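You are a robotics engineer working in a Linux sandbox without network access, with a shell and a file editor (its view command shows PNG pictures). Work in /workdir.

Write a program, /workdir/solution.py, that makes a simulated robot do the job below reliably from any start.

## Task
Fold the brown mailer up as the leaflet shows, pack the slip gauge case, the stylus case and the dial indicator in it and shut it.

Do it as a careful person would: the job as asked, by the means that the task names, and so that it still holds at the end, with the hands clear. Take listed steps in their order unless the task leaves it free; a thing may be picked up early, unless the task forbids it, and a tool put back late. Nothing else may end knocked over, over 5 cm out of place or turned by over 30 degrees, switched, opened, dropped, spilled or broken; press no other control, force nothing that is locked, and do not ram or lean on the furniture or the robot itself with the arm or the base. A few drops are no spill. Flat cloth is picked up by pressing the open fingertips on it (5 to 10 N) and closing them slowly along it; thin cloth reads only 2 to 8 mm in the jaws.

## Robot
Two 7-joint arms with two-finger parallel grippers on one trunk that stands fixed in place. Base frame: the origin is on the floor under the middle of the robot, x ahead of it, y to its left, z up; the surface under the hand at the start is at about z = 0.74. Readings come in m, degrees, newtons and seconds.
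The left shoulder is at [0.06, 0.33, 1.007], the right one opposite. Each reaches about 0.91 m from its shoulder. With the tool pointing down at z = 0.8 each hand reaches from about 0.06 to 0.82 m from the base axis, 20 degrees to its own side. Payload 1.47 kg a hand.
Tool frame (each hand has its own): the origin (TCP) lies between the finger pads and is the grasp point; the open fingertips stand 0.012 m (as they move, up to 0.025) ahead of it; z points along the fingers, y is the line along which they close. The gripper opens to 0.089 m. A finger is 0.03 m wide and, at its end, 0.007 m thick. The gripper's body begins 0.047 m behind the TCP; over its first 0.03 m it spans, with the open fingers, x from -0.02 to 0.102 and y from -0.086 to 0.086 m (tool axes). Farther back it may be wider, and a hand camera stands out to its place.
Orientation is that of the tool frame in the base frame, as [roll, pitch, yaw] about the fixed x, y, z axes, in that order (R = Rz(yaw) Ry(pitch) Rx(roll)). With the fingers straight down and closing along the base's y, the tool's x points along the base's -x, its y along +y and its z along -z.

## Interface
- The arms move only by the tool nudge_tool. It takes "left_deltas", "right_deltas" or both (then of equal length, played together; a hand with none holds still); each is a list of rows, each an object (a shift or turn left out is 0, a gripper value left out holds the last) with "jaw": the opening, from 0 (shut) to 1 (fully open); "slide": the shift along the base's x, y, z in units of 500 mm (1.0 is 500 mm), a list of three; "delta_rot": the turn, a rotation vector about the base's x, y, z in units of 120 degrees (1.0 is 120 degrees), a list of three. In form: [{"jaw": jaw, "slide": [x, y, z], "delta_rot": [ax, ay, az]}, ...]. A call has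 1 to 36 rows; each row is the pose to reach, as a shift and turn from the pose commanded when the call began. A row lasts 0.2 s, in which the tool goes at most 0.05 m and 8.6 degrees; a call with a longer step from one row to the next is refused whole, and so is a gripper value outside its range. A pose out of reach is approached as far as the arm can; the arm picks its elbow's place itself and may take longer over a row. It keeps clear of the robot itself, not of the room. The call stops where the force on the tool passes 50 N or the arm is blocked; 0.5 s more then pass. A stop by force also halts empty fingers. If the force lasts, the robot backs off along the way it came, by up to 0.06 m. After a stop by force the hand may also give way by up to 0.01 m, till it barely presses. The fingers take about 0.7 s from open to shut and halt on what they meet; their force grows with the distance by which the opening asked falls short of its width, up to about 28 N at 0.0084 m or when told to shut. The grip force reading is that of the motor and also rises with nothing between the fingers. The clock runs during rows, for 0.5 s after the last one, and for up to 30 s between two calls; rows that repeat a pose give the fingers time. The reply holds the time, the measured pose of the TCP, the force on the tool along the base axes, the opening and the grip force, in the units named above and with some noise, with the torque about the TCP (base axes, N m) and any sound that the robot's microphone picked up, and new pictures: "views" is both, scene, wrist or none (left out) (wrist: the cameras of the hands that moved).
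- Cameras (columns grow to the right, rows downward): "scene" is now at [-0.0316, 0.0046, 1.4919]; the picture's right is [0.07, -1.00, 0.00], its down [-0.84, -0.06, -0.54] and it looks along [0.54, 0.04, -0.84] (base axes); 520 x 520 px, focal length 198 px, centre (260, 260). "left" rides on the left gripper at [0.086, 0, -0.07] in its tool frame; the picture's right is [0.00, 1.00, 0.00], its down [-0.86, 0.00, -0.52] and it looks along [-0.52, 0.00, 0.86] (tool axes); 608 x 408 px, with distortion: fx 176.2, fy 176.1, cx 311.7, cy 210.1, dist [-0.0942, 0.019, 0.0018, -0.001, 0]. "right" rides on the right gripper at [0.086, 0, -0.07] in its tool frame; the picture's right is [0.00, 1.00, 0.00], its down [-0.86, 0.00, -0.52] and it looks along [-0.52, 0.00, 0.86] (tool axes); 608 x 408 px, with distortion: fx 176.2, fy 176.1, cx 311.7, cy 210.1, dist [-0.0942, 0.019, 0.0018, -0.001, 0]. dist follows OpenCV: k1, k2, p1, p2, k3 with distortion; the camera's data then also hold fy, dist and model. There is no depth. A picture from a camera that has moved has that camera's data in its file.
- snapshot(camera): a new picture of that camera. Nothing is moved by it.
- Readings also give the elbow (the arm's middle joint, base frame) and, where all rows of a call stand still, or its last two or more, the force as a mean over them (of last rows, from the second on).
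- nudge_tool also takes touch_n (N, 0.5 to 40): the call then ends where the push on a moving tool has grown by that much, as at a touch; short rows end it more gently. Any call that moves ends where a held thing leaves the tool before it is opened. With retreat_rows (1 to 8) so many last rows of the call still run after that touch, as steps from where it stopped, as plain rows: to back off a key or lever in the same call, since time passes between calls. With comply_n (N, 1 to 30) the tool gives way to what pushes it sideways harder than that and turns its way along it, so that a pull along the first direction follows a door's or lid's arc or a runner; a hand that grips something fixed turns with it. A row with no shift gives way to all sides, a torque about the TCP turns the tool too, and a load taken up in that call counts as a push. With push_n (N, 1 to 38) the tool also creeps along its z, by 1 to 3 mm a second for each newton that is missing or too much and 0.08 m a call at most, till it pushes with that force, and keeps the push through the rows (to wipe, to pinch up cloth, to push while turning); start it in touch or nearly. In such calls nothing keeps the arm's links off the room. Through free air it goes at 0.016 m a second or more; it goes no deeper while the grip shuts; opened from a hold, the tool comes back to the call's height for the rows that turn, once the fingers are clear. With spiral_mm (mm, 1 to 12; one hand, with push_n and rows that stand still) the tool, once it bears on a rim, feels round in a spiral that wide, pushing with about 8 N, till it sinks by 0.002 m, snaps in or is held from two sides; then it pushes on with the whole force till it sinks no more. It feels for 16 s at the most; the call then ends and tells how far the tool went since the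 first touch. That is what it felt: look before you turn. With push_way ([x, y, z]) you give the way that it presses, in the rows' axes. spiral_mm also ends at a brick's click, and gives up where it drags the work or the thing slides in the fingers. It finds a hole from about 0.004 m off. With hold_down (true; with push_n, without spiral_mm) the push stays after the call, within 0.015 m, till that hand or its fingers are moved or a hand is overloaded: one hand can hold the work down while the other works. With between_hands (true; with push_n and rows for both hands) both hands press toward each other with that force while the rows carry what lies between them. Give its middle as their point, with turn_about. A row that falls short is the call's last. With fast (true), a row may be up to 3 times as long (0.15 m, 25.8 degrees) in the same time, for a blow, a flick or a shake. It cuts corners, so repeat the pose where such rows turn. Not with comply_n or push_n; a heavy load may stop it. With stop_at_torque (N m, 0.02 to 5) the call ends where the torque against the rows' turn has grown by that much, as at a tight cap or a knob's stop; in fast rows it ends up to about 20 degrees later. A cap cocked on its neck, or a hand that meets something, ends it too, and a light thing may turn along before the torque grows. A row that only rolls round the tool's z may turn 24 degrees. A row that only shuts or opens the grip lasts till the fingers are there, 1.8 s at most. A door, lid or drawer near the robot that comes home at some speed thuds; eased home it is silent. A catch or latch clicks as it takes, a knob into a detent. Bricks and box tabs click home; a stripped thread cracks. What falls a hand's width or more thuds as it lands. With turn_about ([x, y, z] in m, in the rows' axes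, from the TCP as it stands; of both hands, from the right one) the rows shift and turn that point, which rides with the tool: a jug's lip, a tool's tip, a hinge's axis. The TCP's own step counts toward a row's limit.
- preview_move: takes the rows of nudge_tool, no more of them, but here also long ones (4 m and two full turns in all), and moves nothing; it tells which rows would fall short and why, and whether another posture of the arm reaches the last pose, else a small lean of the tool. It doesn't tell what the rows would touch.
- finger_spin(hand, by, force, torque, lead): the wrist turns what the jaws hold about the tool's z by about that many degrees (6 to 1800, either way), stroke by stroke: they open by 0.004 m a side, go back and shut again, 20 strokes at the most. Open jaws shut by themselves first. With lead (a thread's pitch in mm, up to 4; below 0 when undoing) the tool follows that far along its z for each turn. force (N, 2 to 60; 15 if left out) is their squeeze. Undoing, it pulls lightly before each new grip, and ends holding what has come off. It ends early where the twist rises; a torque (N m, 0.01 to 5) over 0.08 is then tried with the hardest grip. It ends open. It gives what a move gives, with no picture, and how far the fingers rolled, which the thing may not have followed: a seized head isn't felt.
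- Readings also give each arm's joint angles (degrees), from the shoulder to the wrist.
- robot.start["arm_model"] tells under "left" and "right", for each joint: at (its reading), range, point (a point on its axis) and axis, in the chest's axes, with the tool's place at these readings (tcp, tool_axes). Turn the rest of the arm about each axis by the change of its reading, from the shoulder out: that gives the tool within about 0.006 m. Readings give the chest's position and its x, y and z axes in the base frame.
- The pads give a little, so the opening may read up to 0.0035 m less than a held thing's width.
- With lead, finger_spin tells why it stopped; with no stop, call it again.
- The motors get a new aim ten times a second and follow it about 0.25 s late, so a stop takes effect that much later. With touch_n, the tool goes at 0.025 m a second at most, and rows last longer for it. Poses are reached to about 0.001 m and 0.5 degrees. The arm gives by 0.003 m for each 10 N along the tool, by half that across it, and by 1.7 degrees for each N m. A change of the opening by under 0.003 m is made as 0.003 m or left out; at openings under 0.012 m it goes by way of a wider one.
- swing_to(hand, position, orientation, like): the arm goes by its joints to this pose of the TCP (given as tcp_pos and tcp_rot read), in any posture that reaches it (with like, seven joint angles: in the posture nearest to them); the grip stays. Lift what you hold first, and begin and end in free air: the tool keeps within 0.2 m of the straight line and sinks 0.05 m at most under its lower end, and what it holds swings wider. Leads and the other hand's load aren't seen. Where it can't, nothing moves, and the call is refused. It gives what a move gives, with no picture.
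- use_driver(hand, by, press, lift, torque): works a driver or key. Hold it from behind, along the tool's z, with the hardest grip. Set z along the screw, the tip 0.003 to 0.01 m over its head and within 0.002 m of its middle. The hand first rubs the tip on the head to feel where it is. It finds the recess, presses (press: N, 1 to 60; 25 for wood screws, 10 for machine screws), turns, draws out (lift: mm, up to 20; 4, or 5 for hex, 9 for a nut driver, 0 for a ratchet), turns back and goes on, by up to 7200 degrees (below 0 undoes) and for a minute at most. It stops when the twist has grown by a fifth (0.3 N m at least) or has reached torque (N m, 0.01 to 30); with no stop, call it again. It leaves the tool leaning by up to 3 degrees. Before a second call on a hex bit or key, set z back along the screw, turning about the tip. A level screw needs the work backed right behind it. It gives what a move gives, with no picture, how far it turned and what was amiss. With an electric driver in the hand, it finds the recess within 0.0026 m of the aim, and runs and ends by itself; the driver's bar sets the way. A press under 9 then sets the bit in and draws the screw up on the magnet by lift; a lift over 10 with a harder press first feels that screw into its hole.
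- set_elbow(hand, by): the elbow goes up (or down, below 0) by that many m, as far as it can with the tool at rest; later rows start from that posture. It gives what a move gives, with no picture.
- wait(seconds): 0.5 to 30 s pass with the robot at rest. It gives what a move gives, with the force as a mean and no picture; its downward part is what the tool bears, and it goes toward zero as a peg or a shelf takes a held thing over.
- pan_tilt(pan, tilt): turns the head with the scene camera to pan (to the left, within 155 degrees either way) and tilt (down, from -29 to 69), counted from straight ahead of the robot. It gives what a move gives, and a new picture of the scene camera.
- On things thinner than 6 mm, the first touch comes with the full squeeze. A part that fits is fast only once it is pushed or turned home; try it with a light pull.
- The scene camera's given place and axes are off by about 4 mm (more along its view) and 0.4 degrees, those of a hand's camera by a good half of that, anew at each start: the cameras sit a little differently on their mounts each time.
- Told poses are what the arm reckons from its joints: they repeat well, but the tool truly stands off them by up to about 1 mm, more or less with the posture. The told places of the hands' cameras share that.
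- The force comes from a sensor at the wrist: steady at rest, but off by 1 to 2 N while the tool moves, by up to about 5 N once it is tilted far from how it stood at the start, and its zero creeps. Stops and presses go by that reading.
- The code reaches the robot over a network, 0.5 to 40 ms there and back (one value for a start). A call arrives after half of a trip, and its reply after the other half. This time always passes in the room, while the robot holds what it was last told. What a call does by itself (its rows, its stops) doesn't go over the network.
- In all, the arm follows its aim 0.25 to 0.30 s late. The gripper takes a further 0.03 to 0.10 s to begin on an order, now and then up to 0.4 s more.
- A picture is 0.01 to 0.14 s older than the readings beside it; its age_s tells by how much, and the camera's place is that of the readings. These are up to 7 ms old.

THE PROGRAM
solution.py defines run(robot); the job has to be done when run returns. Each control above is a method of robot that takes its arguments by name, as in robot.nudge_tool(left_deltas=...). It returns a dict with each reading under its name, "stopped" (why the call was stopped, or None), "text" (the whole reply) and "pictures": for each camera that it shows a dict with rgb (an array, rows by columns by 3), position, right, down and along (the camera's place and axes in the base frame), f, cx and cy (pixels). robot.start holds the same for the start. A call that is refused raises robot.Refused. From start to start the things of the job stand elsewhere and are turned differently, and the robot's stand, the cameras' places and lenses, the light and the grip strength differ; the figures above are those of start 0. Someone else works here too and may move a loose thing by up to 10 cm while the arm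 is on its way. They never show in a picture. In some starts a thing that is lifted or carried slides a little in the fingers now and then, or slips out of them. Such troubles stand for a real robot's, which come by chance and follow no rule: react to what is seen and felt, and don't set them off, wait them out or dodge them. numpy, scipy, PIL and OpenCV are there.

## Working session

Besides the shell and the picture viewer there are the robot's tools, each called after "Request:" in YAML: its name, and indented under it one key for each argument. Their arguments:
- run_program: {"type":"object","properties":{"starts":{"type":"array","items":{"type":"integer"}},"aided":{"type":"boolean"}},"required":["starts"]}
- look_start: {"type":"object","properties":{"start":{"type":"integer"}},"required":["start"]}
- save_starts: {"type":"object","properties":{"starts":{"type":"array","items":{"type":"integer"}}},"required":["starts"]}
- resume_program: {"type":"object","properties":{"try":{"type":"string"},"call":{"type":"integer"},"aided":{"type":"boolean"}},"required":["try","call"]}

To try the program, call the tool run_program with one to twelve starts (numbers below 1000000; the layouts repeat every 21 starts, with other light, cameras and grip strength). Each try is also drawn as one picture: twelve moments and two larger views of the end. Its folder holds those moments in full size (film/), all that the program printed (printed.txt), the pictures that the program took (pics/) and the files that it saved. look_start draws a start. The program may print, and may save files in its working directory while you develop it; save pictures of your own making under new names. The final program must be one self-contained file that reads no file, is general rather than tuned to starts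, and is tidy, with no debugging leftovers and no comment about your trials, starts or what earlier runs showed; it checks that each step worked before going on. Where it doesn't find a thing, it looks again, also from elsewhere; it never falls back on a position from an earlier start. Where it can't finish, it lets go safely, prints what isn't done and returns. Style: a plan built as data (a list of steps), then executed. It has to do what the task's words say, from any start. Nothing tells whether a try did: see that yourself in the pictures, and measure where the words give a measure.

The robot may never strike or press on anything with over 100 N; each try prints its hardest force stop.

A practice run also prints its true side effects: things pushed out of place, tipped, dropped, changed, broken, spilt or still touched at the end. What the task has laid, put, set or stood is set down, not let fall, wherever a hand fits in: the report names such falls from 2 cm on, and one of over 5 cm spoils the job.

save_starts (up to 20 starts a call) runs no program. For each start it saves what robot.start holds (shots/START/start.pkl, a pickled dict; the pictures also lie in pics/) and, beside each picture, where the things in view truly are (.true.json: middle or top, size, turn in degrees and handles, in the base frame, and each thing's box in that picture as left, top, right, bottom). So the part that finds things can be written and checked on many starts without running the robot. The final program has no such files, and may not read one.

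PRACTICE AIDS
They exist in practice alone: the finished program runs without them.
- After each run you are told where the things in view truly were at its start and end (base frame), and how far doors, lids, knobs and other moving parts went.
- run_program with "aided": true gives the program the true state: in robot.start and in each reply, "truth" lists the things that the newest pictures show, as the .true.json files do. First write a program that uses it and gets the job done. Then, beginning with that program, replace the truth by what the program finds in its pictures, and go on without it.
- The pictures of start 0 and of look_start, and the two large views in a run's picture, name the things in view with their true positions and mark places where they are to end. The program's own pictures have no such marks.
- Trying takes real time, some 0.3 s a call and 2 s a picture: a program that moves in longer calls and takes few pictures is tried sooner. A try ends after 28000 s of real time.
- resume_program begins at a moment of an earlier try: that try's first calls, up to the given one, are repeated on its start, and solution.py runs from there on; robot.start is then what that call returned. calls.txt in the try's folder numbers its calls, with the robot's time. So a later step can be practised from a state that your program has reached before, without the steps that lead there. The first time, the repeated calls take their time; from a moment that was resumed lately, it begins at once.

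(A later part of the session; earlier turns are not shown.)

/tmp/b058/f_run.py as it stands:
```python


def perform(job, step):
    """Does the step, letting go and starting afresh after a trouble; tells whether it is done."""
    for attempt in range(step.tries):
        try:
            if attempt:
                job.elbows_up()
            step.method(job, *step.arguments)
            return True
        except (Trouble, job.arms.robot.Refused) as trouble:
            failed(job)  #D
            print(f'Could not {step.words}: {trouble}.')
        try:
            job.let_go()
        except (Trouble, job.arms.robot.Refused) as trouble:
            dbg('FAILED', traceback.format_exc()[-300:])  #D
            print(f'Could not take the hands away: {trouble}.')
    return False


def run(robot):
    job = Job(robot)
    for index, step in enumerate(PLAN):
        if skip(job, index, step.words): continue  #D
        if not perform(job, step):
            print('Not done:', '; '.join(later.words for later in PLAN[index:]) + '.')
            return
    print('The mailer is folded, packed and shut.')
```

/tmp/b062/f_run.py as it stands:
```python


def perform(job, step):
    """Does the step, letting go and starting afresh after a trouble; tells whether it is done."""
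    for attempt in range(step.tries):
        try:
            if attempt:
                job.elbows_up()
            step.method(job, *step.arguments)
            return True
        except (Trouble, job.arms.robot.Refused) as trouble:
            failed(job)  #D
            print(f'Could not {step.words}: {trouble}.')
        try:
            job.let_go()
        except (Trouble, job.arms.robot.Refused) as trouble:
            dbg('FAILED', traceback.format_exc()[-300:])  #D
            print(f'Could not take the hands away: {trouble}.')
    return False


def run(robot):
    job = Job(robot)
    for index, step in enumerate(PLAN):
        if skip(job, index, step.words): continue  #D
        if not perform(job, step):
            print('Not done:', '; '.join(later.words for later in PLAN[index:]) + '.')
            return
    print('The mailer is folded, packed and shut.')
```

```bash
cd /workdir/src && cat e_job.py
```

```text
# ---------------------------------------------------------------- the job

SQUARE = -90.0
PIVOT = np.array([0., 30, 0])
SLIP = 0.6
ELBOW_ROOM = rectangle(-380, 390, -190, 150), rectangle(0, 390, 150, 285)
LOOKOUTS = ((420, 220, 330), (560, 330, 300), (380, 420, 280), (600, 150, 330))
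EASY_REACH = 650
AT_REST, LEANING, NEARLY_UPRIGHT, UPRIGHT = 67, 76, 88.5, 89
SPRUNG_SIDE, LOCKED_SIDE = (40, 28, 63), (90, 93, 86)
PACKING_LEAN = 10
ROOM_TO_TURN = 280
CLEAR_OF_FLAPS = np.array([-86, -54]), np.array([86, 62])
WING_BITE, LID_TILT = 50, 55


class Job:
    def __init__(self, robot):
        self.arms, self.eyes = Arms(robot), Eyes(robot)
        self.place = self.site = self.chart = None
        self.folds = {name: 0 for name in PANELS}
        self.lying = {}
        self.slid = 0

    # -------- moving in the mailer's frame

    @property
    def axes(self):
        return turn(UP, self.place[2])

    def at(self, tip, R, opening=0., on=np.eye(4)):
        """The point that puts the fingertips there, in the mailer's frame as moved by on."""
        T = lying(self.place) @ on
        R = T[:3, :3] @ R
        return carry(T, tip) - R[:, 2] * tips_ahead(opening), R, opening

    def panel(self, name, **folds):
        return folded({**self.folds, **{key.replace('_', ' '): angle for key, angle in folds.items()}})[name]

    def local(self, point):
        return carry(np.linalg.inv(lying(self.place)), point)

    def tip(self, hand):
        p, R = self.arms.pose(hand)
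        return self.local(p + R[:, 2] * tips_ahead(self.arms.opening(hand)))

    def shifted(self, hand, by, jaw=None):
        return self.arms.goal[hand][0] + self.axes @ np.asarray(by, float), None, jaw

    def moved(self, hand, T):
        p, R = self.arms.goal[hand]
        return carry(T, p), T[:3, :3] @ R, None

    def go(self, hand, *points, **options):
        return self.arms.move({hand: points}, **options)

    def press(self, hand, force, way=-UP, rows=5, **options):
        self.go(hand, *[STAY] * rows, push_n=force, push_way=(self.axes @ unit(way)).tolist(), **options)

    def hold_down(self, hand, spot, R, force=22):
        low = CARD + 15 * abs(R[2, 0]) + 4 * abs(R[2, 1])
        self.go(hand, self.at([*spot, low + 30], R), self.at([*spot, low + 2], R))
        self.go(hand, self.at([*spot, low - 5], R), touch_n=3, step=1.4)
        self.press(hand, force, hold_down=True, rows=3)

    def lift(self, *hands, by=45):
        self.arms.move({hand: [self.shifted(hand, by * UP), STAY] for hand in hands})
        self.arms.sync(*hands)

    def vantage(self, hand):
        return self.at([SIDE[hand] * 145, -60, 180], from_front(0) @ turn(UP, 15 * SIDE[hand]), FULL)

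    def aside(self, hand):
        return self.at([SIDE[hand] * 290, -40, 200], from_front(0) @ turn(UP, 35 * SIDE[hand]), FULL)

    def elbows_up(self):
        for hand in HANDS:
            self.arms.swing(hand, 'elbow up', self.lookout(hand, *LOOKOUTS[0])[1])

    def recentre(self, hand):
        """Draws the mailer, which that hand holds, to the work place."""
        self.go(hand, self.moved(hand, lying(self.site) @ np.linalg.inv(lying(self.place))), step=15)
        self.place = self.site.copy()

    # -------- looking

    def parts(self):
        return mailer_parts(self.place, self.folds)

    def locate(self, views, free=(), odds=3.5):
        """Finds the mailer and the angles of the free folds in the views; tells whether they bear that out."""
        def shape(values):
            return mailer_parts(values[:3], {**self.folds, **dict(zip(free, values[3:]))})

        def guesses():
            angles = [self.folds[name] for name in free]
            if self.place is not None:
                yield [[*self.place, *angles]] + [[*self.place, angle, *angles[1:]] for angle in range(5, 90, 20) if free]
                yield [[*place, *angles] for place in search_mailer(views, self.folds, self.place, (125, 125, 40))]
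            yield [[*place, *angles] for place in search_mailer(views, self.folds, (560, -40, 0), (200, 275, 180))]
        for group in guesses():
            fits = [fit(views, shape, guess, [12, 12, 5] + [8] * len(free)) for guess in group]
            values, doubt = max(fits, key=lambda found: merit(views, shape(found[0])))
            agree, against = votes(views, shape(values))
            dbg('  fit', len(group), values.round(1), doubt.round(1), agree, against)  #D
            if agree > 50 and agree > odds * against and doubt[:3].max() < 2:
                self.place = np.array([*values[:2], wrapped(values[2])])
                self.folds.update(zip(free, values[3:]))
                return True
        return False

    def look(self, *hands, free=()):
        """Looks at the mailer from above with these hands, and again from higher up if it isn't found."""
        self.arms.move({hand: [self.vantage(hand), STAY] for hand in hands})
        views = self.eyes.views(*hands)
        if not self.locate(views, free):
            self.arms.move({hand: [self.shifted(hand, [SIDE[hand] * 60, -30, 110]), STAY] for hand in hands})
            views = self.eyes.views('scene', *hands)
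            require(self.locate(views, free), 'the mailer is not to be seen in the state that it should be in')
        st(self, 'looked', look=True)  #D
        return views

    def note_items(self, views, names, radius=160):
        """Notes where these things lie, within that radius of where they were; gives those that the views don't show."""
        found = {name: find_item(views, ITEMS[name], self.parts(), self.chart.near(self.lying[name], radius) if name in self.lying else 1)
                 for name in names}
        self.lying.update({name: place for name, place in found.items() if place is not None})
        dbg('  items', {n[:4]: None if p is None else p.round() for n, p in found.items()})  #D
        return [name for name, place in found.items() if place is None]

    def lookout(self, hand, x, y, height):
        return np.array([x, -SIDE[hand] * y, TABLE + height]), turn(UP, -15 * SIDE[hand]) @ DOWN, FULL

    def seek(self, name):
        for lookout, radius in zip(LOOKOUTS, (160, 160, 400, 1000)):
            for hand in HANDS:
                self.go(hand, *self.detour(hand, self.lookout(hand, *lookout)), STAY)
            if not self.note_items(self.eyes.views('scene', *HANDS), [name], radius):
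                return
        raise Trouble(f'the {name} is not to be seen')

    def survey(self):
        """Finds the blank, the things to pack and a work place that is clear of the leaflet."""
        views = [View(picture, camera, self.eyes.casts, self.eyes.mounts) for camera, picture in self.arms.robot.start['pictures'].items()]
        self.lying = {}
        self.elbows_up()
        for lookout in LOOKOUTS:
            self.arms.move({hand: [self.lookout(hand, *lookout), STAY] for hand in HANDS})
            fresh = self.eyes.views('scene', *HANDS)
            views += fresh
            if self.locate(fresh, odds=0.7) and self.eyes.calibrate(fresh, self.place):
                break
        else:
            raise Trouble('the blank is not to be seen')
        st(self, 'surveyed', look=True)  #D
        for name in self.note_items(fresh, ITEMS):
            self.seek(name)
        self.chart = Chart(views)
        self.chart.add(self.parts() + [ITEMS[name].parts(place)[0] for name, place in self.lying.items()])
        needed = at_height(np.vstack([filling(rectangle(-420, 420, -60, 155), 15), filling(rectangle(-170, 170, 155, 260), 15),
                                      filling(rectangle(-105, 105, 260, 330), 15)]), 0)
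        sites = [np.array([x, y, SQUARE]) for x in range(460, 531, 5) for y in range(-120, 41, 10) if x > self.chart.front + 75]
        require(sites, 'the table is too far away')
        self.site = min(sites, key=lambda site: length((site[:2] - (495, -10)) * (1, 0.6))
                        + 20 * (~self.chart.free(carry(lying(site), needed))).sum())
        dbg('site', self.site, self.chart.front, (~self.chart.free(carry(lying(self.site), needed))).sum())  #D

    # -------- making room and sliding the blank to the work place

    def route(self):
        """The places through which the blank slides to the work place, the way round that keeps clear of the leaflet."""
        start, end = (carry(lying(place), PIVOT)[:2] for place in (self.place, self.site))
        short = wrapped(self.site[2] - self.place[2])
        routes = []
        for by in (short, short - np.sign(short) * 360) if abs(short) > 120 else (short,):
            shares = np.linspace(0, 1, 25)
            yaws = self.place[2] + by * shares
            routes.append(np.array([[*(start + (end - start) * share - (turn(UP, yaw) @ PIVOT)[:2]), yaw] for share, yaw in zip(shares, yaws)]))

        def hindrances(route):
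            specks = np.vstack([part for place in route for part in mailer_parts(place, {}, SPECKS)])
            return (~self.chart.free(specks[specks[:, 0] > self.chart.front + 10])).sum() + 0.2 * np.ptp(route[:, 2])
        return min(routes, key=hindrances)

    def taken(self):
        """Points of the table that the blank or the hands are going to sweep."""
        room = at_height(np.vstack([filling(zone, 25) for zone in ELBOW_ROOM]), 0)
        swept = [part for place in self.route()[::2] for part in mailer_parts(place, {}, SPECKS)]
        return np.vstack([carry(lying(self.site), room), *swept])[:, :2]

    def in_the_way(self, name, taken):
        item = ITEMS[name]
        outline = np.vstack([item.outline, [item.stem, 0]])
        corners = carry(lying(self.lying[name]), at_height(outline, 0))[:, :2]
        return np.linalg.norm(corners[:, None] - taken, axis=2).min() < 20 or length(self.from_shoulder(self.lying[name])) > EASY_REACH

    def hand_for(self, place):
        return 'left' if place[1] > self.site[1] else 'right'

    def from_shoulder(self, place):
        return place[:2] - self.arms.links[self.hand_for(place)].shoulder

    def park(self, name, taken):
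        """Sets the thing down at the nearest spot that is out of the way."""
        spots = lattice(np.arange(max(self.chart.front + 60, 380), 720, 15), np.arange(self.chart.right + 50, self.chart.left - 50, 10))
        around = at_height(filling(rectangle(-45, 90, -45, 45), 15), 0)
        others = [place[:2] for other, place in self.lying.items() if other != name]
        spots = [spot for spot in spots if np.linalg.norm(taken - spot, axis=1).min() > 78 and length(self.from_shoulder(spot)) < EASY_REACH - 15
                 and all(length(spot - other) > 115 for other in others) and self.chart.free(around + [*spot, 0]).all()]
        require(spots, f'there is no room to put the {name} aside')
        spot = min(spots, key=lambda spot: length(spot - self.lying[name][:2]) + 0.5 * length(spot - (520, 0)))
        hand, _, lean = self.pick(name, outward=True)
        place = np.array([*spot, -SIDE[hand] * 55])
        above, near, lowest = (self.grip(name, place, lean, height) for height in (26, 7, -4))
        self.go(hand, self.shifted(hand, 26 * UP), *self.round_to(hand, above), near, step=30)
        self.set_down(hand, name, lowest, 8)
        self.lying[name] = place
        self.lift(hand, by=70)
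        st(self, 'parked')  #D

    def stroke(self):
        """Slides the blank a part of its way under two fingertips, which go further than it does."""
        route = self.route()
        start, end = (carry(lying(place), PIVOT) for place in (route[0], route[-1]))
        by = route[-1, 2] - route[0, 2]
        share = 1 / np.ceil(max(abs(by) / 48, length(end - start) / 70)) / SLIP
        shift, by = (end - start) * share, by * share

        def fingertip(hand, part, height):
            s = SIDE[hand]
            R = aim([0, s * sin(8), -cos(8)], [-cos(20), s * sin(20), 0])
            spot = start + shift * (part - 0.5 * (1 - SLIP)) + turn(UP, by * (part - 0.5)) @ [0, -s * 115, CARD + height]
            return spot - R[:, 2] * tips_ahead(0), R, 0
        parts = np.linspace(0, 1, 2 + int((length(shift) + 2 * abs(by)) / 12))[1:]
        push = dict(push_n=4, push_way=(-UP).tolist())
        self.arms.move({hand: [fingertip(hand, 0, 70), fingertip(hand, 0, 3)] for hand in HANDS})
        self.arms.move({hand: [STAY] * 3 for hand in HANDS}, **push)
        self.arms.move({hand: [(self.arms.goal[hand][0] + fingertip(hand, part, 0)[0] - fingertip(hand, 0, 0)[0], None, None) for part in parts]
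                        for hand in HANDS}, **push)
        st(self, 'stroked', True)  #D
        self.lift(*HANDS, by=40)
        centre, yaw = start + shift * SLIP, self.place[2] + by * SLIP
        self.place = np.array([*(centre - turn(UP, yaw) @ PIVOT)[:2], yaw])

    def at_work_place(self):
        return length(self.place[:2] - self.site[:2]) < 20 and abs(wrapped(self.place[2] - SQUARE)) < 6

    def make_room(self):
        """Puts aside what is in the way and slides the blank to the work place, looking again before each move."""
        for _ in range(16):
            self.arms.move({hand: [*self.round_to(hand, self.lookout(hand, 470, 230, 240)), STAY] for hand in HANDS})
            views = self.eyes.views(*HANDS)
            require(self.locate(views) or self.locate(self.eyes.views('scene', *HANDS)), 'the blank is not to be seen')
            st(self, 'seen', look=True)  #D
            self.note_items(views, ITEMS)
            taken = self.taken()
            blocking = [name for name in ITEMS if self.in_the_way(name, taken)]
            if blocking:
                self.park(max(blocking, key=lambda name: abs(self.lying[name][1])), taken)
            elif self.at_work_place():
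                return
            else:
                self.stroke()
        raise Trouble('the blank does not come to the work place')

    def calibrate(self):
        """Learns how the hand cameras sit, from views of the blank with each hand turned two ways."""
        self.elbows_up()
        views = self.look(*HANDS)
        for hand in HANDS:
            s, other = SIDE[hand], OTHER[hand]
            self.arms.move({hand: [self.at([s * 10, 30, 170], aim(-UP, [-s, 0.3, 0]), FULL), STAY, STAY], other: [self.aside(other)]})
            views += self.eyes.views(hand)
            self.go(hand, self.vantage(hand))
        require(self.eyes.calibrate(views, self.place), 'the views of the blank do not agree')
        dbg('mounts', [self.eyes.mounts[hand].round(1).tolist() for hand in HANDS])  #D

    # -------- the front and back walls

    def raise_front_wall(self):
        """Buckles the front wall up by its edge while the floor is held down, and bends it well past upright.

        A first, short buckle leaves the edge off the table, where the finger gets a better hold of it.
        """
        x, spot, forward = -30, (-15, 42), np.array([0., 1, 0])
        R, hold = from_front(0), aim([-0.6 * sin(25), -0.8 * sin(25), -cos(25)], [-0.9, 0.4, 0])
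        edge = np.array([x, -HALF_Y - WALL, 0.4])

< truncated lines 291-624 >
...0][2]]), turn(UP, -SIDE[hand] * 100) @ DOWN, None)
        return [midway, point] if length(twist(point[1], R)) > 140 else [point]

    def set_down(self, hand, name, lowest, slack):
        """Lowers the thing till it bears, and opens the fingers by slack."""
        self.go(hand, lowest, touch_n=3, step=2.5)
        st(self, 'set')  #D
        self.arms.carried = {}
        self.go(hand, *[(None, None, ITEMS[name].width + slack)] * 3)

    def put_in(self, name):
        """Sets the thing down in the middle part of the box, then pushes it aside to leave room for the next."""
        item, idle = ITEMS[name], OTHER[self.hand_for(self.lying[name])]
        self.go(idle, self.aside(idle))
        hand, flipped, _ = self.pick(name)
        s, y = SIDE[hand], 4 + (0 if not item.stem else 5 if flipped else -9)

        def held(x, y, above, lean=0):
            p, R, _ = self.grip(name, (*carry(lying(self.place), [x, y, 0])[:2], self.place[2] - SQUARE), PACKING_LEAN, above)
            T = about(p + R[:, 2] * 20, self.axes[:, 1], lean)
            return carry(T, p), T[:3, :3] @ R, None
        self.go(hand, self.shifted(hand, 28 * UP), *self.round_to(hand, held(s * ROOM_TO_TURN, -30, 28)), held(s * 180, -15, 28),
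                held(s * 170, -10, 84), held(item.berth, -3, 84, item.lean), STAY, step=30)
        require(self.go(hand, held(item.berth, y, 65, item.lean), held(item.berth, y, 26, item.lean), touch_n=6, step=5),
                f'something is in the way of the {name}')
        st(self, 'inside', True)  #D
        self.set_down(hand, name, held(item.berth, y, -1, item.lean), 7)
        self.lying[name] = self.place.copy()
        if item.rest > item.berth:
            R, side = from_front(PACKING_LEAN), item.berth - item.width / 2 - 15
            self.go(hand, self.shifted(hand, 26 * UP), STAY)
            self.go(hand, self.at([side, y, 36], R))
            if self.go(hand, self.at([side, y, 26], R), self.at([side, y, 11], R), touch_n=5, step=5):
                self.go(hand, self.at([item.rest - item.width / 2 - 13, y, 11], R), step=7)
                st(self, 'shoved')  #D
                self.go(hand, self.shifted(hand, [-4, 0, 3]))
        self.go(hand, self.shifted(hand, [0, -15, 90]))

    def draw(self, spot, by):
        """Draws the thing that lies at that spot along under the fingertips."""
        hand, R = 'right' if spot[0] > 0 else 'left', from_front(5)
        self.go(OTHER[hand], self.aside(OTHER[hand]))
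        self.go(hand, *self.detour(hand, self.at([*spot, 90], R)), STAY)
        self.go(hand, self.at([*spot, 12], R), touch_n=3, step=4)
        require(self.tip(hand)[2] < 30, 'something is in the way of the fingers')
        shifts = np.linspace(0, 1, 2 + int(length(by) / 4))[1:, None] * [*by, 0]
        self.go(hand, *[STAY] * 2, *[self.shifted(hand, shift) for shift in shifts], push_n=5, push_way=(-UP).tolist())
        st(self, 'drawn')  #D
        self.lift(hand, by=80)

    def pack(self, name):
        """Puts the thing in the box, wherever it has come to lie, and sees that it leaves room for the flaps."""
        item = ITEMS[name]
        for _ in range(7):
            views = self.look(*HANDS)
            place = find_packed(views, item, self.place, self.folds)
            if place is None:
                if self.beside_box(name) is not None and self.note_items(views, [name]):
                    self.seek(name)
                spot = self.beside_box(name)
                if spot is None:
                    self.put_in(name)
                else:
                    self.draw(spot, (np.sign(spot[0]) * (ROOM_TO_TURN + 20), -30) - spot)
                    self.lying[name] = np.array([*self.arms.goal[self.hand_for(self.lying[name])][0][:2], self.lying[name][2]])
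                continue
            dbg('  packed', name, truth_item(self, name, True))  #D
            corners = item.parts(place)[0][:, :2]
            least, most = CLEAR_OF_FLAPS[0] - corners.min(0), CLEAR_OF_FLAPS[1] - corners.max(0)
            by = np.clip((item.rest, 3) - place[:2], least + 4, most - 4)
            if length(by) < 12 and (least < 0).all() and (most > 0).all():
                return
            self.draw(place[:2], by)
        raise Trouble(f'the {name} does not come to its place in the box')

    def beside_box(self, name):
        """Where the thing lies, if that is too near the box for the hand to turn over it."""
        spot = self.local([*self.lying[name][:2], TABLE])[:2]
        return spot if abs(spot[0]) < ROOM_TO_TURN - 20 else None

    # -------- the lid

    def centre_box(self):
        self.look(*HANDS, free=['lid'])
        if length(self.place[:2] - self.site[:2]) > 15 or abs(self.place[2] - SQUARE) > 4:
            self.take_side('left')
            self.recentre('left')
            self.leave_side('left')
            self.look(*HANDS, free=['lid'])

    def wing_pinch(self, hand, wing, lid, opening, above=0, lead=0):
        s = SIDE[hand]
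        on = folded({'back wall': UPRIGHT, 'lid': lid, f'{hand} wing': wing})[f'{hand} wing']
        return self.at([s * (WING_CREASE + 30) + self.slid, LID_CREASE + 80 + above, MID], aim([0, -1, 0], [s * cos(lead), 0, sin(lead)]), opening, on)

    def move_wings(self, *rows, **options):
        return self.arms.move({hand: [self.wing_pinch(hand, *row) for row in rows] for hand in HANDS}, **options)

    def take_wings(self):
        """Comes down astride both wings and closes on them, which bends them part of the way in."""
        self.centre_box()
        lid = self.folds['lid']
        self.arms.move({hand: [self.aside(hand)] for hand in HANDS})
        for hand in HANDS:
            self.arms.swing(hand, 'over the wing', self.wing_pinch(hand, 0, lid, 66, 0, WING_BITE)[1])
        self.move_wings((0, lid, 66, 130, WING_BITE), (0, lid, 66, 100, WING_BITE), (0, lid, 66, 100, WING_BITE))
        require(self.move_wings((0, lid, 66, 0, WING_BITE), touch_n=8, step=5), 'the fingers do not get astride the wings')
        st(self, 'over', True)  #D
        bite = [(WING_BITE - lead, lid, CARD + 1 + 30 * sin(lead) / cos(lead), 0, lead) for lead in np.linspace(WING_BITE, 0, 9)]
        self.move_wings((0, lid, 52, 0, WING_BITE), *bite[:4])
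        st(self, 'bitten', True)  #D
        self.move_wings(*bite[4:], (WING_BITE, lid, 0))
        st(self, 'pinched', True)  #D
        require(all(1.5 < self.arms.opening(hand) < 6 for hand in HANDS), 'the wings are not between the fingers')

    def fold_wings(self):
        """Folds the wings in and tilts the lid by them till they are between the side walls.

        If the box has turned while the fingers closed, they sit unevenly on the wings, and the hands allow for that.
        """
        place, lid = self.place, self.folds['lid']
        self.folds.update({'left wing': WING_BITE, 'right wing': WING_BITE})
        self.locate(self.eyes.views(*HANDS), ['lid', 'left wing', 'right wing'])
        skew, self.place = np.clip(self.place[2] - place[2], -7, 7), place
        dbg('NOTE skew', skew)  #D
        self.slid = WING_CREASE * sin(skew) / sin(WING_BITE)
        self.move_wings(*ramp((WING_BITE, lid, 0), (2, WING_BITE + 5, lid, 0), (5, 96, lid, 0), (3, 96, lid, 0), (4, 96, 28, 0),
                              (2, 91, 42, 0), (2, 91, LID_TILT, 0)))
        st(self, 'tilted', True)  #D
        self.folds.update({'lid': LID_TILT, 'left wing': 89, 'right wing': 89})

    def leave_wing(self, hand):
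        self.go(hand, *[self.wing_pinch(hand, 89, LID_TILT, 16)] * 3, self.wing_pinch(hand, 89, LID_TILT, 16, 45))
        self.go(hand, self.shifted(hand, [SIDE[hand] * 70, 20, 70]))

    def tuck_pinch(self, lid, tuck, opening, out=0):
        on = folded({'back wall': UPRIGHT, 'lid': lid, 'tuck': tuck})['tuck']
        return self.at([58 + out, TUCK_CREASE + 36, MID], aim([-1, 0, 0], [0, -1, 0]), opening, on)

    def take_tuck(self):
        """The right hand goes from its wing to the tuck flap, so that the lid is held all the time."""
        self.leave_wing('right')
        self.arms.swing('right', 'level', self.tuck_pinch(LID_TILT, 0, 40)[1])
        self.go('right', self.tuck_pinch(LID_TILT, 0, 40, 120), self.tuck_pinch(LID_TILT, 0, 40))
        st(self, 'astride', True)  #D
        self.go('right', self.tuck_pinch(LID_TILT, 0, 0))
        require(1.5 < self.arms.opening('right') < 6, 'the tuck flap is not between the fingers')
        self.leave_wing('left')

    def straddle(self, lid, tuck, on_lid, on_tuck, gap=0, back=0):
        """The point with one fingertip on the lid and one on the tuck flap, that far from the crease between them."""
        moved = folded({'back wall': UPRIGHT, 'lid': lid, 'tuck': tuck})
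        top = carry(moved['lid'], [-25, TUCK_CREASE - on_lid, 0])
        front = carry(moved['tuck'], [-25, TUCK_CREASE + on_tuck, -gap])
        return self.at((top + front) / 2 + np.array([0, -0.3, 1]) * back, aim(np.cross(top - front, [1, 0, 0]), [-1, 0, 0]), length(top - front))

    def fold_tuck(self):
        """The right hand creases the tuck flap and leaves it, with the lid, in the fork of the left hand."""
        lid = LID_TILT
        self.arms.swing('left', 'camera out', self.straddle(lid, 0, 45, 30, 3)[1])
        self.go('left', *[self.straddle(lid, 0, 45, 30, 3, back) for back in (70, 10, 0)])
        st(self, 'straddled', True)  #D
        for angles in ([*np.linspace(8, 88, 11), 88, 88, 88], np.linspace(80, 40, 6)):
            self.arms.move({'right': [self.tuck_pinch(lid, angle, 0) for angle in angles],
                            'left': [self.straddle(lid + 2, angle, 45, 32, 4) for angle in angles]})
            st(self, 'folded', True)  #D
        self.go('right', *[self.tuck_pinch(lid + 1, 40, 24)] * 3)
        self.go('right', self.tuck_pinch(lid + 1, 40, 24, 70))

    def shut(self):
        """While the right hand holds the box, the left one guides the tuck flap in and presses the lid home."""
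        def on_lid(angle, lean, opening):
            tip = carry(folded({'back wall': UPRIGHT, 'lid': angle})['lid'], [-25, TUCK_CREASE - 48, 0])
            return self.at(tip - np.array([0, cos(lean), sin(lean)]) * opening / 2, aim([0, sin(lean), -cos(lean)], [-1, 0, 0]), opening)
        hold = aim([-sin(68), 0, -cos(68)], [0, 1, 0])
        self.go('right', self.at([130, 10, 100], hold), self.at([115, 10, 84], hold), self.at([94.5, 10, 77], hold))
        self.press('right', 15, rows=3, hold_down=True)
        st(self, 'held', True)  #D
        self.go('left', *[self.straddle(*row) for row in ramp((LID_TILT + 2, 40, 45, 32), (10, LID_TILT, 130, 50, 42))])
        st(self, 'tucked', True)  #D
        self.go('left', *[self.straddle(*row) for row in ramp((LID_TILT, 130, 50, 42), (5, 69, 126, 50, 40))])
        st(self, 'entered', True)  #D
        self.go('left', *[on_lid(*row) for row in ramp((70, 25, 44), (2, 70, 18, 64), (4, 73, -10, 70))])
        st(self, 'turned', True)  #D
        self.go('left', *[on_lid(angle, -10, 70) for angle in (78, 83, 88)])
        self.press('left', 10, rows=15)
        st(self, 'pressed')  #D
        self.lift('right', by=80)
        self.lift('left', by=80)
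        self.folds.update({'lid': 89, 'tuck': 89})
        self.arms.move({hand: [self.shifted(hand, [SIDE[hand] * 90, -20, 60])] for hand in HANDS})

    def feel_lid(self):
        """Feels whether the front of the lid has stayed down, and presses it again if it hasn't."""
        self.elbows_up()
        R = from_front(0)
        for _ in range(3):
            self.look(*HANDS, free=['lid'])
            self.go('left', self.at([0, -35, 140], R), self.at([0, -35, 105], R), STAY)
            touched = not self.go('left', self.at([0, -35, 62], R), touch_n=1.5, step=2)
            height = self.tip('left')[2]
            st(self, 'felt'); dbg('NOTE lid', height, self.folds['lid'])  #D
            require(touched, 'the lid is not to be felt')
            if height > WALL + 7:
                self.press('left', 10, rows=15)
            self.go('left', self.shifted('left', 60 * UP), self.vantage('left'))
            if height <= WALL + 7:
                return
        raise Trouble('the lid does not stay shut')

    def let_go(self):
        """Sets down what a hand carries, opens the fingers a little and takes both hands up and out of the way."""
        carried, self.arms.carried = self.arms.carried, {}
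        self.arms.sync(*HANDS)
        for hand, name in carried.items():
            if self.arms.opening(hand) > 10:
                x, y, z = self.tip(hand)
                if abs(x) < ROOM_TO_TURN and self.folds['back wall']:
                    self.go(hand, self.shifted(hand, [0, 0, 88 - z]), self.shifted(hand, [SIDE[hand] * (ROOM_TO_TURN + 20) - x, -30 - y, 88 - z]))
                self.go(hand, self.shifted(hand, -max(self.tip(hand)[2] - 3, 0) * UP), touch_n=3, step=5)
            self.lying[name] = np.array([*self.arms.goal[hand][0][:2], 0])
        self.arms.move({hand: [(None, None, min(FULL, self.arms.opening(hand) + 16))] * 3 for hand in HANDS})
        for hand in HANDS:
            p, R = self.arms.goal[hand]
            if p[2] < TABLE + 180:
                with suppress(Trouble):
                    self.go(hand, (p - 70 * R[:, 2], None, None))
                self.arms.sync(hand)
                self.arms.rise(hand, 200)


# After a trouble the plan goes back by so many steps, as long as the step has tries left.
Step = namedtuple('Step', 'words method arguments tries back', defaults=((), 1, 0))
PLAN = [
    Step('find the blank and the things to pack', Job.survey, tries=2),
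    Step('make room and slide the blank to the work place', Job.make_room, tries=6),
    Step('calibrate the hand cameras', Job.calibrate, tries=3),
    Step('fold the front wall up', Job.raise_front_wall, tries=6),
    Step('fold the back wall up', Job.raise_back_wall, tries=4),
    Step('fold the right ears in', Job.fold_ears, ['right'], tries=3),
    Step('fold the left ears in', Job.fold_ears, ['left'], tries=3),
    Step('set the walls square', Job.square_up, tries=6),
    Step('roll the right wall over its ears', Job.roll_side, ['right'], tries=4, back=1),
    Step('click the right tabs home', Job.seat_tabs, ['right'], tries=3, back=2),
    Step('take hold of the right wall', Job.change_hold, tries=3),
    Step('roll the left wall over its ears', Job.roll_side, ['left'], tries=4, back=1),
    Step('click the left tabs home', Job.seat_tabs, ['left'], tries=3, back=2),
    Step('let go of the right wall', Job.leave_side, ['right'], tries=2),
    Step('bring the elbows up', Job.elbows_up, tries=3),
    *[Step(f'pack the {name}', Job.pack, [name], tries=6) for name in ITEMS],
    Step('take hold of the wings', Job.take_wings, tries=4),
    Step('fold the wings in', Job.fold_wings),
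    Step('take hold of the tuck flap', Job.take_tuck),
    Step('fold the tuck flap', Job.fold_tuck),
    Step('shut the lid', Job.shut),
    Step('make sure that the lid stays shut', Job.feel_lid, tries=2),
]
```

```bash
cd /workdir/src && cat f_run.py z_dev.py
```

```text
def attempt(job, step, afresh):
    """Does the step, or lets go after a trouble; tells whether it is done."""
    try:
        if afresh:
            job.elbows_up()
        step.method(job, *step.arguments)
        return True
    except (Trouble, job.arms.robot.Refused) as trouble:
        failed(job)  #D
        print(f'Could not {step.words}: {trouble}.')
    try:
        job.let_go()
    except (Trouble, job.arms.robot.Refused) as trouble:
        dbg('FAILED', traceback.format_exc()[-300:])  #D
        print(f'Could not take the hands away: {trouble}.')
    return False


def run(robot):
    job, tries = Job(robot), [step.tries for step in PLAN]
    index, done = 0, True
    index, done = resumed(job)  #D
    while index < len(PLAN):
        if skip(job, index, PLAN[index].words): return  #D
        done = attempt(job, PLAN[index], afresh=not done)
        if done:
            index += 1
        elif tries[index] > 1:
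            tries[index] -= 1
            index -= PLAN[index].back
        else:
            print('Not done:', '; '.join(step.words for step in PLAN[index:]) + '.')
            return
    print('The mailer is folded, packed and shut.')


# ---- development only
import time, pickle, base64, zlib, traceback
np.set_printoptions(precision=2, suppress=True, linewidth=200)
_LOG = open('log.txt', 'w'); _T0 = time.time(); _TRUTH = {}; _CALLS = [0]
RESUME = None
STOP_AT = None
def dbg(*a):
    _LOG.write(' '.join(str(x) for x in a) + '\n'); _LOG.flush()
def _things(rep):
    return {x['name']: x for x in rep.get('truth') or []}
class Spy:
    def __init__(s, robot):
        s._r = robot; s.Refused = robot.Refused; s.start = dict(robot.start); s.truth = _things(robot.start)
        if RESUME: s.start.update(RESUME['model']); _CALLS[0] = RESUME['call']
    def __getattr__(s, name):
        def call(**k):
            _CALLS[0] += 1
            r = getattr(s._r, name)(**k)
            if r.get('truth'): s.truth = _things(r); _TRUTH.update(s.truth)
            if name == 'snapshot' and r.get('truth'): open('truths.txt', 'a').write(repr((_CALLS[0], k['camera'], r['truth'])) + '\n')
            try: _trace(name, r, s.truth)
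            except Exception: pass
            return r
        return call
def _trace(name, r, th):
    g = lambda n: '-' if n not in th else ','.join(f'{x * 1000:.0f}' for x in th[n]['centre']) + f";{th[n]['yaw']:.0f}" + (f"t{th[n]['tilt']}" if th[n]['tilt'] else '')
    h = lambda k: ','.join(f'{x * 1000:.0f}' for x in r[k + '_tcp_pos']) + ' F' + ','.join(f'{x:.0f}' for x in r[k + '_contact_force'])
    if name != 'snapshot': open('trace.txt', 'a').write(f"{_CALLS[0]} {name[:5]} t{r['t']:.1f} B{g('brown mailer')} L{h('left')} R{h('right')} | " + ' '.join(g(n) for n in ITEMS) + f" w{r['left_gripper_width'] * 1000:.1f},{r['right_gripper_width'] * 1000:.1f} " + ' '.join(f"{k[0]}w{_TRUTH.get('brown mailer ' + k + ' wall', {}).get('now')}" + ('' if 'brown mailer ' + k + ' wall' in th else '?') for k in ('front', 'back')) + '\n')
def truth_item(j, name, inbox=False):
    t = j.arms.robot.truth.get(name)
    if not t: return None
    c = np.array(t['centre']) * 1000; yaw = t['yaw']
    if ITEMS[name].stem: c = c + [-13 * sin(yaw), 13 * cos(yaw), 0]; yaw -= 90
    if inbox: return carry(np.linalg.inv(lying(j.place)), c).round(), round(wrapped(yaw - j.place[2])), t['tilt']
    return np.array([*c[:2], wrapped(yaw)]).round()
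def st(*a, **k):
    try: _st(*a, **k)
    except Exception: dbg('st failed', traceback.format_exc()[-200:])
def _st(j, tag, q=False, look=False):
    a = j.arms; rep = a.last; th = a.robot.truth; m = th.get('brown mailer')
    ab = lambda n: ''.join(w[0] for w in n.split()[2:]) if 'lid' != n[13:] else 'lid'
    f = lambda v, d=0: ','.join(f'{x:.{int(d)}f}' for x in v)
    out = [] if look else [f"{h[0].upper()}({f(j.tip(h))})F({f(j.axes.T @ a.force(h))})w{a.opening(h):.0f}" + (f"q[{f(a.joints(h))}]" if q else '') for h in HANDS]
    if look: out = [f"P({f(j.place, 1)})", ' '.join(f"{k}~{j.folds[k]:.0f}" for k in ('front wall', 'back wall', 'lid') if j.folds[k])]
    box = f"B({f(carry(np.linalg.inv(lying(j.place)), np.array(m['centre']) * 1000), look)};{wrapped(m['yaw'] - j.place[2]):.0f})" + (f"t{m['tilt']}" if m['tilt'] else '') if m else ''
    known = lambda n, t: abs(t['now'] - j.folds.get(n[13:].replace('lid wing', 'wing').replace('tuck flap', 'tuck'), 0)) < 2.5 and not (look and n[13:] in ('front wall', 'back wall') and t['now'] > 3)
    heard = ' '.join(l for l in rep['text'].split('\n') if l.startswith('heard'))
    dbg(f"{tag} t{rep['t']:.0f}", *out, box, ' '.join(f"{ab(n)}={t['now']:.0f}" for n, t in sorted(th.items()) if 'now' in t and not known(n, t)), heard)
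def fine(j, hand='left', names=('front wall', 'back wall')):
    th = j.arms.robot.truth; m = th.get('brown mailer')
    dbg('   fine', j.tip(hand).round(1), (j.axes.T @ j.arms.force(hand)).round(1), round(j.arms.opening(hand), 1), [th.get('brown mailer ' + n, {}).get('now') for n in names], m and carry(np.linalg.inv(lying(j.place)), np.array(m['centre']) * 1000).round(1))
HOOK = None
def resumed(j):
    if not RESUME: return 0, True
    s = RESUME['job']
    for k in ('place', 'site', 'folds', 'lying', 'slid'): setattr(j, k, s[k])
    if s['chart']: j.chart = Chart.__new__(Chart); j.chart.__dict__.update(s['chart'])
    j.eyes.casts.update(s['casts']); j.eyes.mounts.update(s['mounts']); j.arms.goal = s['goal']; j.arms.clicks = s['clicks']; j.arms.last = {**s['last'], **j.arms.last}
    return HOOK(j) if HOOK else (RESUME['index'], True)
def skip(j, index, words):
    if STOP_AT is not None and index >= STOP_AT: return True
    s = {k: getattr(j, k) for k in ('place', 'site', 'folds', 'lying', 'slid')}
    s.update(chart=j.chart and j.chart.__dict__, casts=j.eyes.casts, mounts=j.eyes.mounts, goal=j.arms.goal, clicks=j.arms.clicks, last={k: v for k, v in j.arms.last.items() if k not in ('pictures', 'truth')})
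    state = dict(index=index, call=_CALLS[0], job=s, model={k: j.arms.robot.start[k] for k in ('arm_model', 'chest axes', 'chest position')})
    open('states.txt', 'a').write(f"{index} {_CALLS[0]} {base64.b64encode(zlib.compress(pickle.dumps(state))).decode()}\n")
    dbg(f"== {index} {words} call {_CALLS[0]} t{j.arms.last['t']:.0f} real {time.time() - _T0:.0f}")
    return False
def failed(j):
    dbg('FAILED', traceback.format_exc()[-700:])
    if j.place is not None: st(j, 'failed', True)
    j.eyes.views('scene', *HANDS)
_run = run
def run(robot):
    try: _run(Spy(robot))
    except Exception: dbg(traceback.format_exc()[-1500:]); raise
    dbg('END real', round(time.time() - _T0))
```

```bash
cd /workdir/src && sed -n 288,470p e_job.py
```

```text
        R, hold = from_front(0), aim([-0.6 * sin(25), -0.8 * sin(25), -cos(25)], [-0.9, 0.4, 0])
        edge = np.array([x, -HALF_Y - WALL, 0.4])

        def arc(angle):
            return np.array([0, -WALL * cos(angle), WALL * sin(angle)])

        def buckle(*angles):
            self.go('left', self.at(edge - 20 * forward + 3 * UP, R), self.at(edge - 19 * forward + UP, R), self.at(edge - 18 * forward, R))
            self.go('left', self.at(edge - 8 * forward, R), touch_n=2, step=1.4)
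            self.press('left', 13, forward)
            st(self, 'push')  #D
            for first, last in zip(angles, angles[1:]):
                self.go('left', *[self.shifted('left', arc(angle) - arc(first)) for angle in np.linspace(first, last, 5)[1:]],
                        push_n=13, push_way=(self.axes @ -unit(arc((first + last) / 2 - 5))).tolist())

        def behind(angle):
            if angle < 90:
                return self.at([x, -HALF_Y - 15 - MID - WALL * cos(angle), np.interp(angle, (35, 90), (14, 45))], R)
            leaning = from_front(np.interp(angle, (100, 140), (0, 15)))
            return self.at(carry(self.panel('front wall', front_wall=angle), [x, -HALF_Y - 46, 0]) + 15 * leaning[:, 0], leaning)
        self.look(*HANDS, free=['front wall'])
        flat = self.folds['front wall'] < 20
        if flat and not self.at_work_place():
            self.make_room()
            self.look(*HANDS)
        self.arms.move({'right': [self.at([60, 50, 110], hold), self.at([*spot, 50], hold)],
                        'left': [self.at(edge + [-70, -30, 110], R), self.at(edge - 24 * forward + 50 * UP, R)]})
        st(self, 'ready', True)  #D
        self.hold_down('right', spot, hold)
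        if flat:
            buckle(0, 10, 22)
            st(self, 'arc')  #D
            self.go('left', self.at(edge - 19 * forward + 10 * UP, R), step=7)
            buckle(0, 30, 62)
            st(self, 'arc')  #D
            self.go('left', self.shifted('left', [0, -20, -4]), self.shifted('left', [0, -42, -6]), STAY, step=12)
            self.arms.sync('left')
            self.place[:2] += (self.axes @ (self.tip('right') - [*spot, 0]))[:2]
        self.go('left', self.at(edge - 18 * forward + 14 * UP, R), *[behind(angle) for angle in np.linspace(35, 137, 11)])
        st(self, 'over')  #D
        self.go('left', *[behind(angle) for angle in (120, 100, 80, 60)], self.at([x, -125, 95], R), step=25)
        self.lift('right', by=70)
        self.folds['front wall'] = AT_REST
        self.look(*HANDS, free=['front wall'])
        require(self.folds['front wall'] > 52, 'the front wall does not stay up')
        self.folds['front wall'] = min(self.folds['front wall'], AT_REST)

    def wall_pinch(self, hand, angle, depth=28, opening=0):
        """The point astride the front wall, with the hand leaning inward so that the wrist stays bent."""
        x, lean = {'left': (-35, -5), 'right': (62, 8)}[hand]
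        R = aim([sin(lean), cos(lean), 0], [-SIDE[hand], 0, 0])
        return self.at([x, -HALF_Y - WALL + depth, MID], R, opening, self.panel('front wall', front_wall=angle))

    def take_front_wall(self, hand, angle):
        """Pinches the front wall, sets it to that angle and draws the mailer to the work place."""
        first = self.folds['front wall'] + 9
        self.go(hand, self.wall_pinch(hand, first, -40, 40), self.wall_pinch(hand, first, 28, 40))
        self.go(hand, self.wall_pinch(hand, first))
        st(self, 'pinched', True)  #D
        require(1.5 < self.arms.opening(hand) < 6, 'the front wall is not between the fingers')
        self.place = self.site.copy()
        self.go(hand, self.wall_pinch(hand, angle), step=15)
        st(self, 'brought', True)  #D

    def leave_front_wall(self, hand):
        self.go(hand, self.wall_pinch(hand, LEANING), *[self.wall_pinch(hand, LEANING, 28, 40)] * 3, self.wall_pinch(hand, LEANING, -30, 40))

    def tilted(self, hand, angle, crease=HALF_X):
        """The point at which that hand has rolled the mailer onto a crease on its own side."""
        s = SIDE[hand]
        return self.moved(hand, about(carry(lying(self.place), [s * crease, 0, 0]), self.axes @ [0, s, 0], angle))

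    def raise_back_wall(self):
        """Gets a finger under the lid and bends the back wall well past upright while the blank is held down."""
        def behind(angle):
            R = from_side(1, np.interp(angle, (12, 32), (66, 88)))
            on = self.panel('back wall', back_wall=angle)
            face = on[:3, 2]
            return self.at(carry(on, [np.interp(angle, (20, 40), (100, 90)), HALF_Y + 145, 0]) - R[:, 0] * 15 * np.clip(face[2] * 4, -1, 1) - R[:, 1] * 5 * np.sign(face @ R[:, 1]), R)
        low = from_side(1, 66)
        self.look(*HANDS, free=['back wall', 'lid'])
        if self.folds['back wall'] < 25:
            self.go('right', self.at([220, 60, 150], from_side(1, 30)))
            self.take_front_wall('left', LEANING)
            self.go('right', self.at([200, 205, 80], low), self.at([170, 205, 18], low))
            st(self, 'beside', True)  #D
            self.go('left', self.tilted('left', 9, HALF_X + WALL))
            self.go('right', self.at([100, 205, 18], low))
            st(self, 'under')  #D
            self.leave_front_wall('left')
            self.go('left', self.at([-30, -10, 90], from_side(-1, 10)))
            self.hold_down('left', (-30, -10), from_side(-1, 10))
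            st(self, 'hold', True)  #D
            self.go('right', *[behind(angle) for angle in (15, 25, 35, 45, 55, 64, 73, 82, 90, 80, 70, 60, 50, 38)])
            st(self, 'eased')  #D
            self.lift('left', by=100)
            self.folds['back wall'] = 39
            self.look('left', free=['back wall'])
            require(self.folds['back wall'] > 25, 'the finger does not get under the lid')
        else:
            p, R, _ = behind(self.folds['back wall'] - 20)
            self.go('right', self.at([260, 0, 170], from_side(1, 40)), (p + self.axes @ [110, 0, 0], R, 0), (p, R, 0))
        self.go('left', self.at([-187, -10, 100], from_side(-1, 42)))
        self.hold_down('left', (-187, -10), from_side(-1, 42), 28)
        st(self, 'hold', True)  #D
        self.go('right', *[behind(angle) for angle in (*range(55, 136, 10), 141, 146, 150)])
        st(self, 'bent', True)  #D
        self.arms.wait(7)
        self.go('right', *[behind(angle) for angle in np.linspace(140, 70, 10)])
        self.go('right', self.shifted('right', [110, 10, 0]), self.at([240, 0, 170], from_side(1, 45)))
        self.lift('left', by=100)
        self.folds.update({'back wall': 78, 'lid': 5})
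        self.look(*HANDS, free=['back wall', 'lid'])
        require(self.folds['back wall'] > 70, 'the back wall does not stay up')

    # -------- the ears

    def fold_ear(self, hand, wall):
        """Pushes the ear in from behind, then squeezes it flat against its wall so that it springs back to square.

        At the back wall the hand comes in tipped forward, so that its camera passes in front of the lid's wing.
        Tells whether the fingers felt the ear on the wall.
        """
        s, w = SIDE[hand], {'front': -1, 'back': 1}[wall]
        on = folded({f'{wall} wall': UPRIGHT})[f'{wall} wall']
        R = aim([-s * sin(68), -w * cos(68), 0], [-s * cos(68), w * sin(68), 0])

        def go(first, *legs):
            self.go(hand, *[self.at([s * (EAR_CREASE + out), w * (HALF_Y + 32), MID + (inner + outer) / 2],
                                    turn([1, 0, 0], tipped * (w > 0)) @ R, inner - outer, on) for out, inner, outer, tipped in ramp(first, *legs)])
        go((85, -28, -28, 0), (1, 85, -28, -28, 0), (1, 45, -28, -28, 0), (2, 45, 0, 0, 0), (1, 41, 13, 13, 5), (1, 32, 25, 25, 10),
           (3, 20, 33, 33, 14), (3, 18, 38, -24, 14), (1, 18, 38, -24, 14), (2, -7, 38, -24, 14), (3, -7, 38, -5, 14))
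        st(self, 'backed', True)  #D
        go((-7, 38, -5, 14), (2, -25, 36, -4, 12), (6, -25, 3.5, -1.5, 0), (6, -25, 3.5, -1.5, 0))
        st(self, 'squeezed'); dbg(self.arms.opening(hand), self.arms.last[hand + '_gripper_force'])  #D
        felt = self.arms.opening(hand) > 5.6
        go((-25, 3.5, -1.5, 0), (6, -25, 36, -2.5, 5), (2, -7, 38, -4, 10), (2, 30, 38, -7, 10), (2, 85, 38, -7, 0))
        return felt

    def fold_ears(self, hand):
        """Folds both ears on that side while the other hand holds the front wall upright."""
        self.look(*HANDS, free=['back wall', 'lid'])
        self.go(hand, self.at([SIDE[hand] * 230, -60, 140], from_side(SIDE[hand], 35)))
        self.take_front_wall(OTHER[hand], NEARLY_UPRIGHT)
        for wall in ('front', 'back'):
            ear = f'{hand} {wall} ear'
            require(self.folds[ear] or self.fold_ear(hand, wall), f'the {ear} does not fold')
            self.folds[ear] = 93
        self.go(hand, self.at([SIDE[hand] * 210, -20, 130], from_side(SIDE[hand], 45)))
        self.leave_front_wall(OTHER[hand])

    def square_up(self):
        """Pinches the tips of both left ears, with the walls leaning alike, and pushes them down till the walls stand.

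        The walls stop a little short of upright, for the side walls have to pass between them.
        """
        R, arm = from_front(18), 60
        self.folds.update({'front wall': AT_REST, 'back wall': LEANING, 'lid': 3})
        self.look(*HANDS, free=[*self.half_open('right'), 'back wall'])
        self.take_front_wall('right', LEANING)
        self.folds['front wall'] = LEANING
        self.look('left', free=['back wall'])
        back = self.folds['back wall'] + 0.8
        front = back + 1.5

        def pinch(height, opening):
            return self.at(np.array([-EAR_CREASE, 1, 11 + arm * cos(back)]) - R[:, 2] * height, R, opening)
        self.arms.move({'right': [self.wall_pinch('right', front)], 'left': [pinch(90, 30)]})
        self.go('left', pinch(0, 30))
        st(self, 'astride', True); fine(self)  #D
        self.go('left', pinch(0, 0))
        require(1.5 < self.arms.opening('left') < 8, 'the left ears are not between the fingers')
        self.go('right', *[(None, None, 30)] * 3, self.wall_pinch('right', front, -30, 30))
        lowest = self.tip('left')[2] - arm * (cos((front + back) / 2) - cos(89.5))
        fine(self)  #D
        for push in (self.tip('left')[2] - lowest + 3, *[1.2] * 8):
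            self.go('left', self.shifted('left', -push * UP), STAY, step=1.5)
            fine(self)  #D
            if self.tip('left')[2] < lowest + 0.6 or self.arms.force('left')[2] > 28:
                break
        require(self.tip('left')[2] < lowest + 2, 'the ears do not go down')
        self.press('left', 1, rows=8)
        self.folds.update({'front wall': NEARLY_UPRIGHT, 'back wall': NEARLY_UPRIGHT})
```

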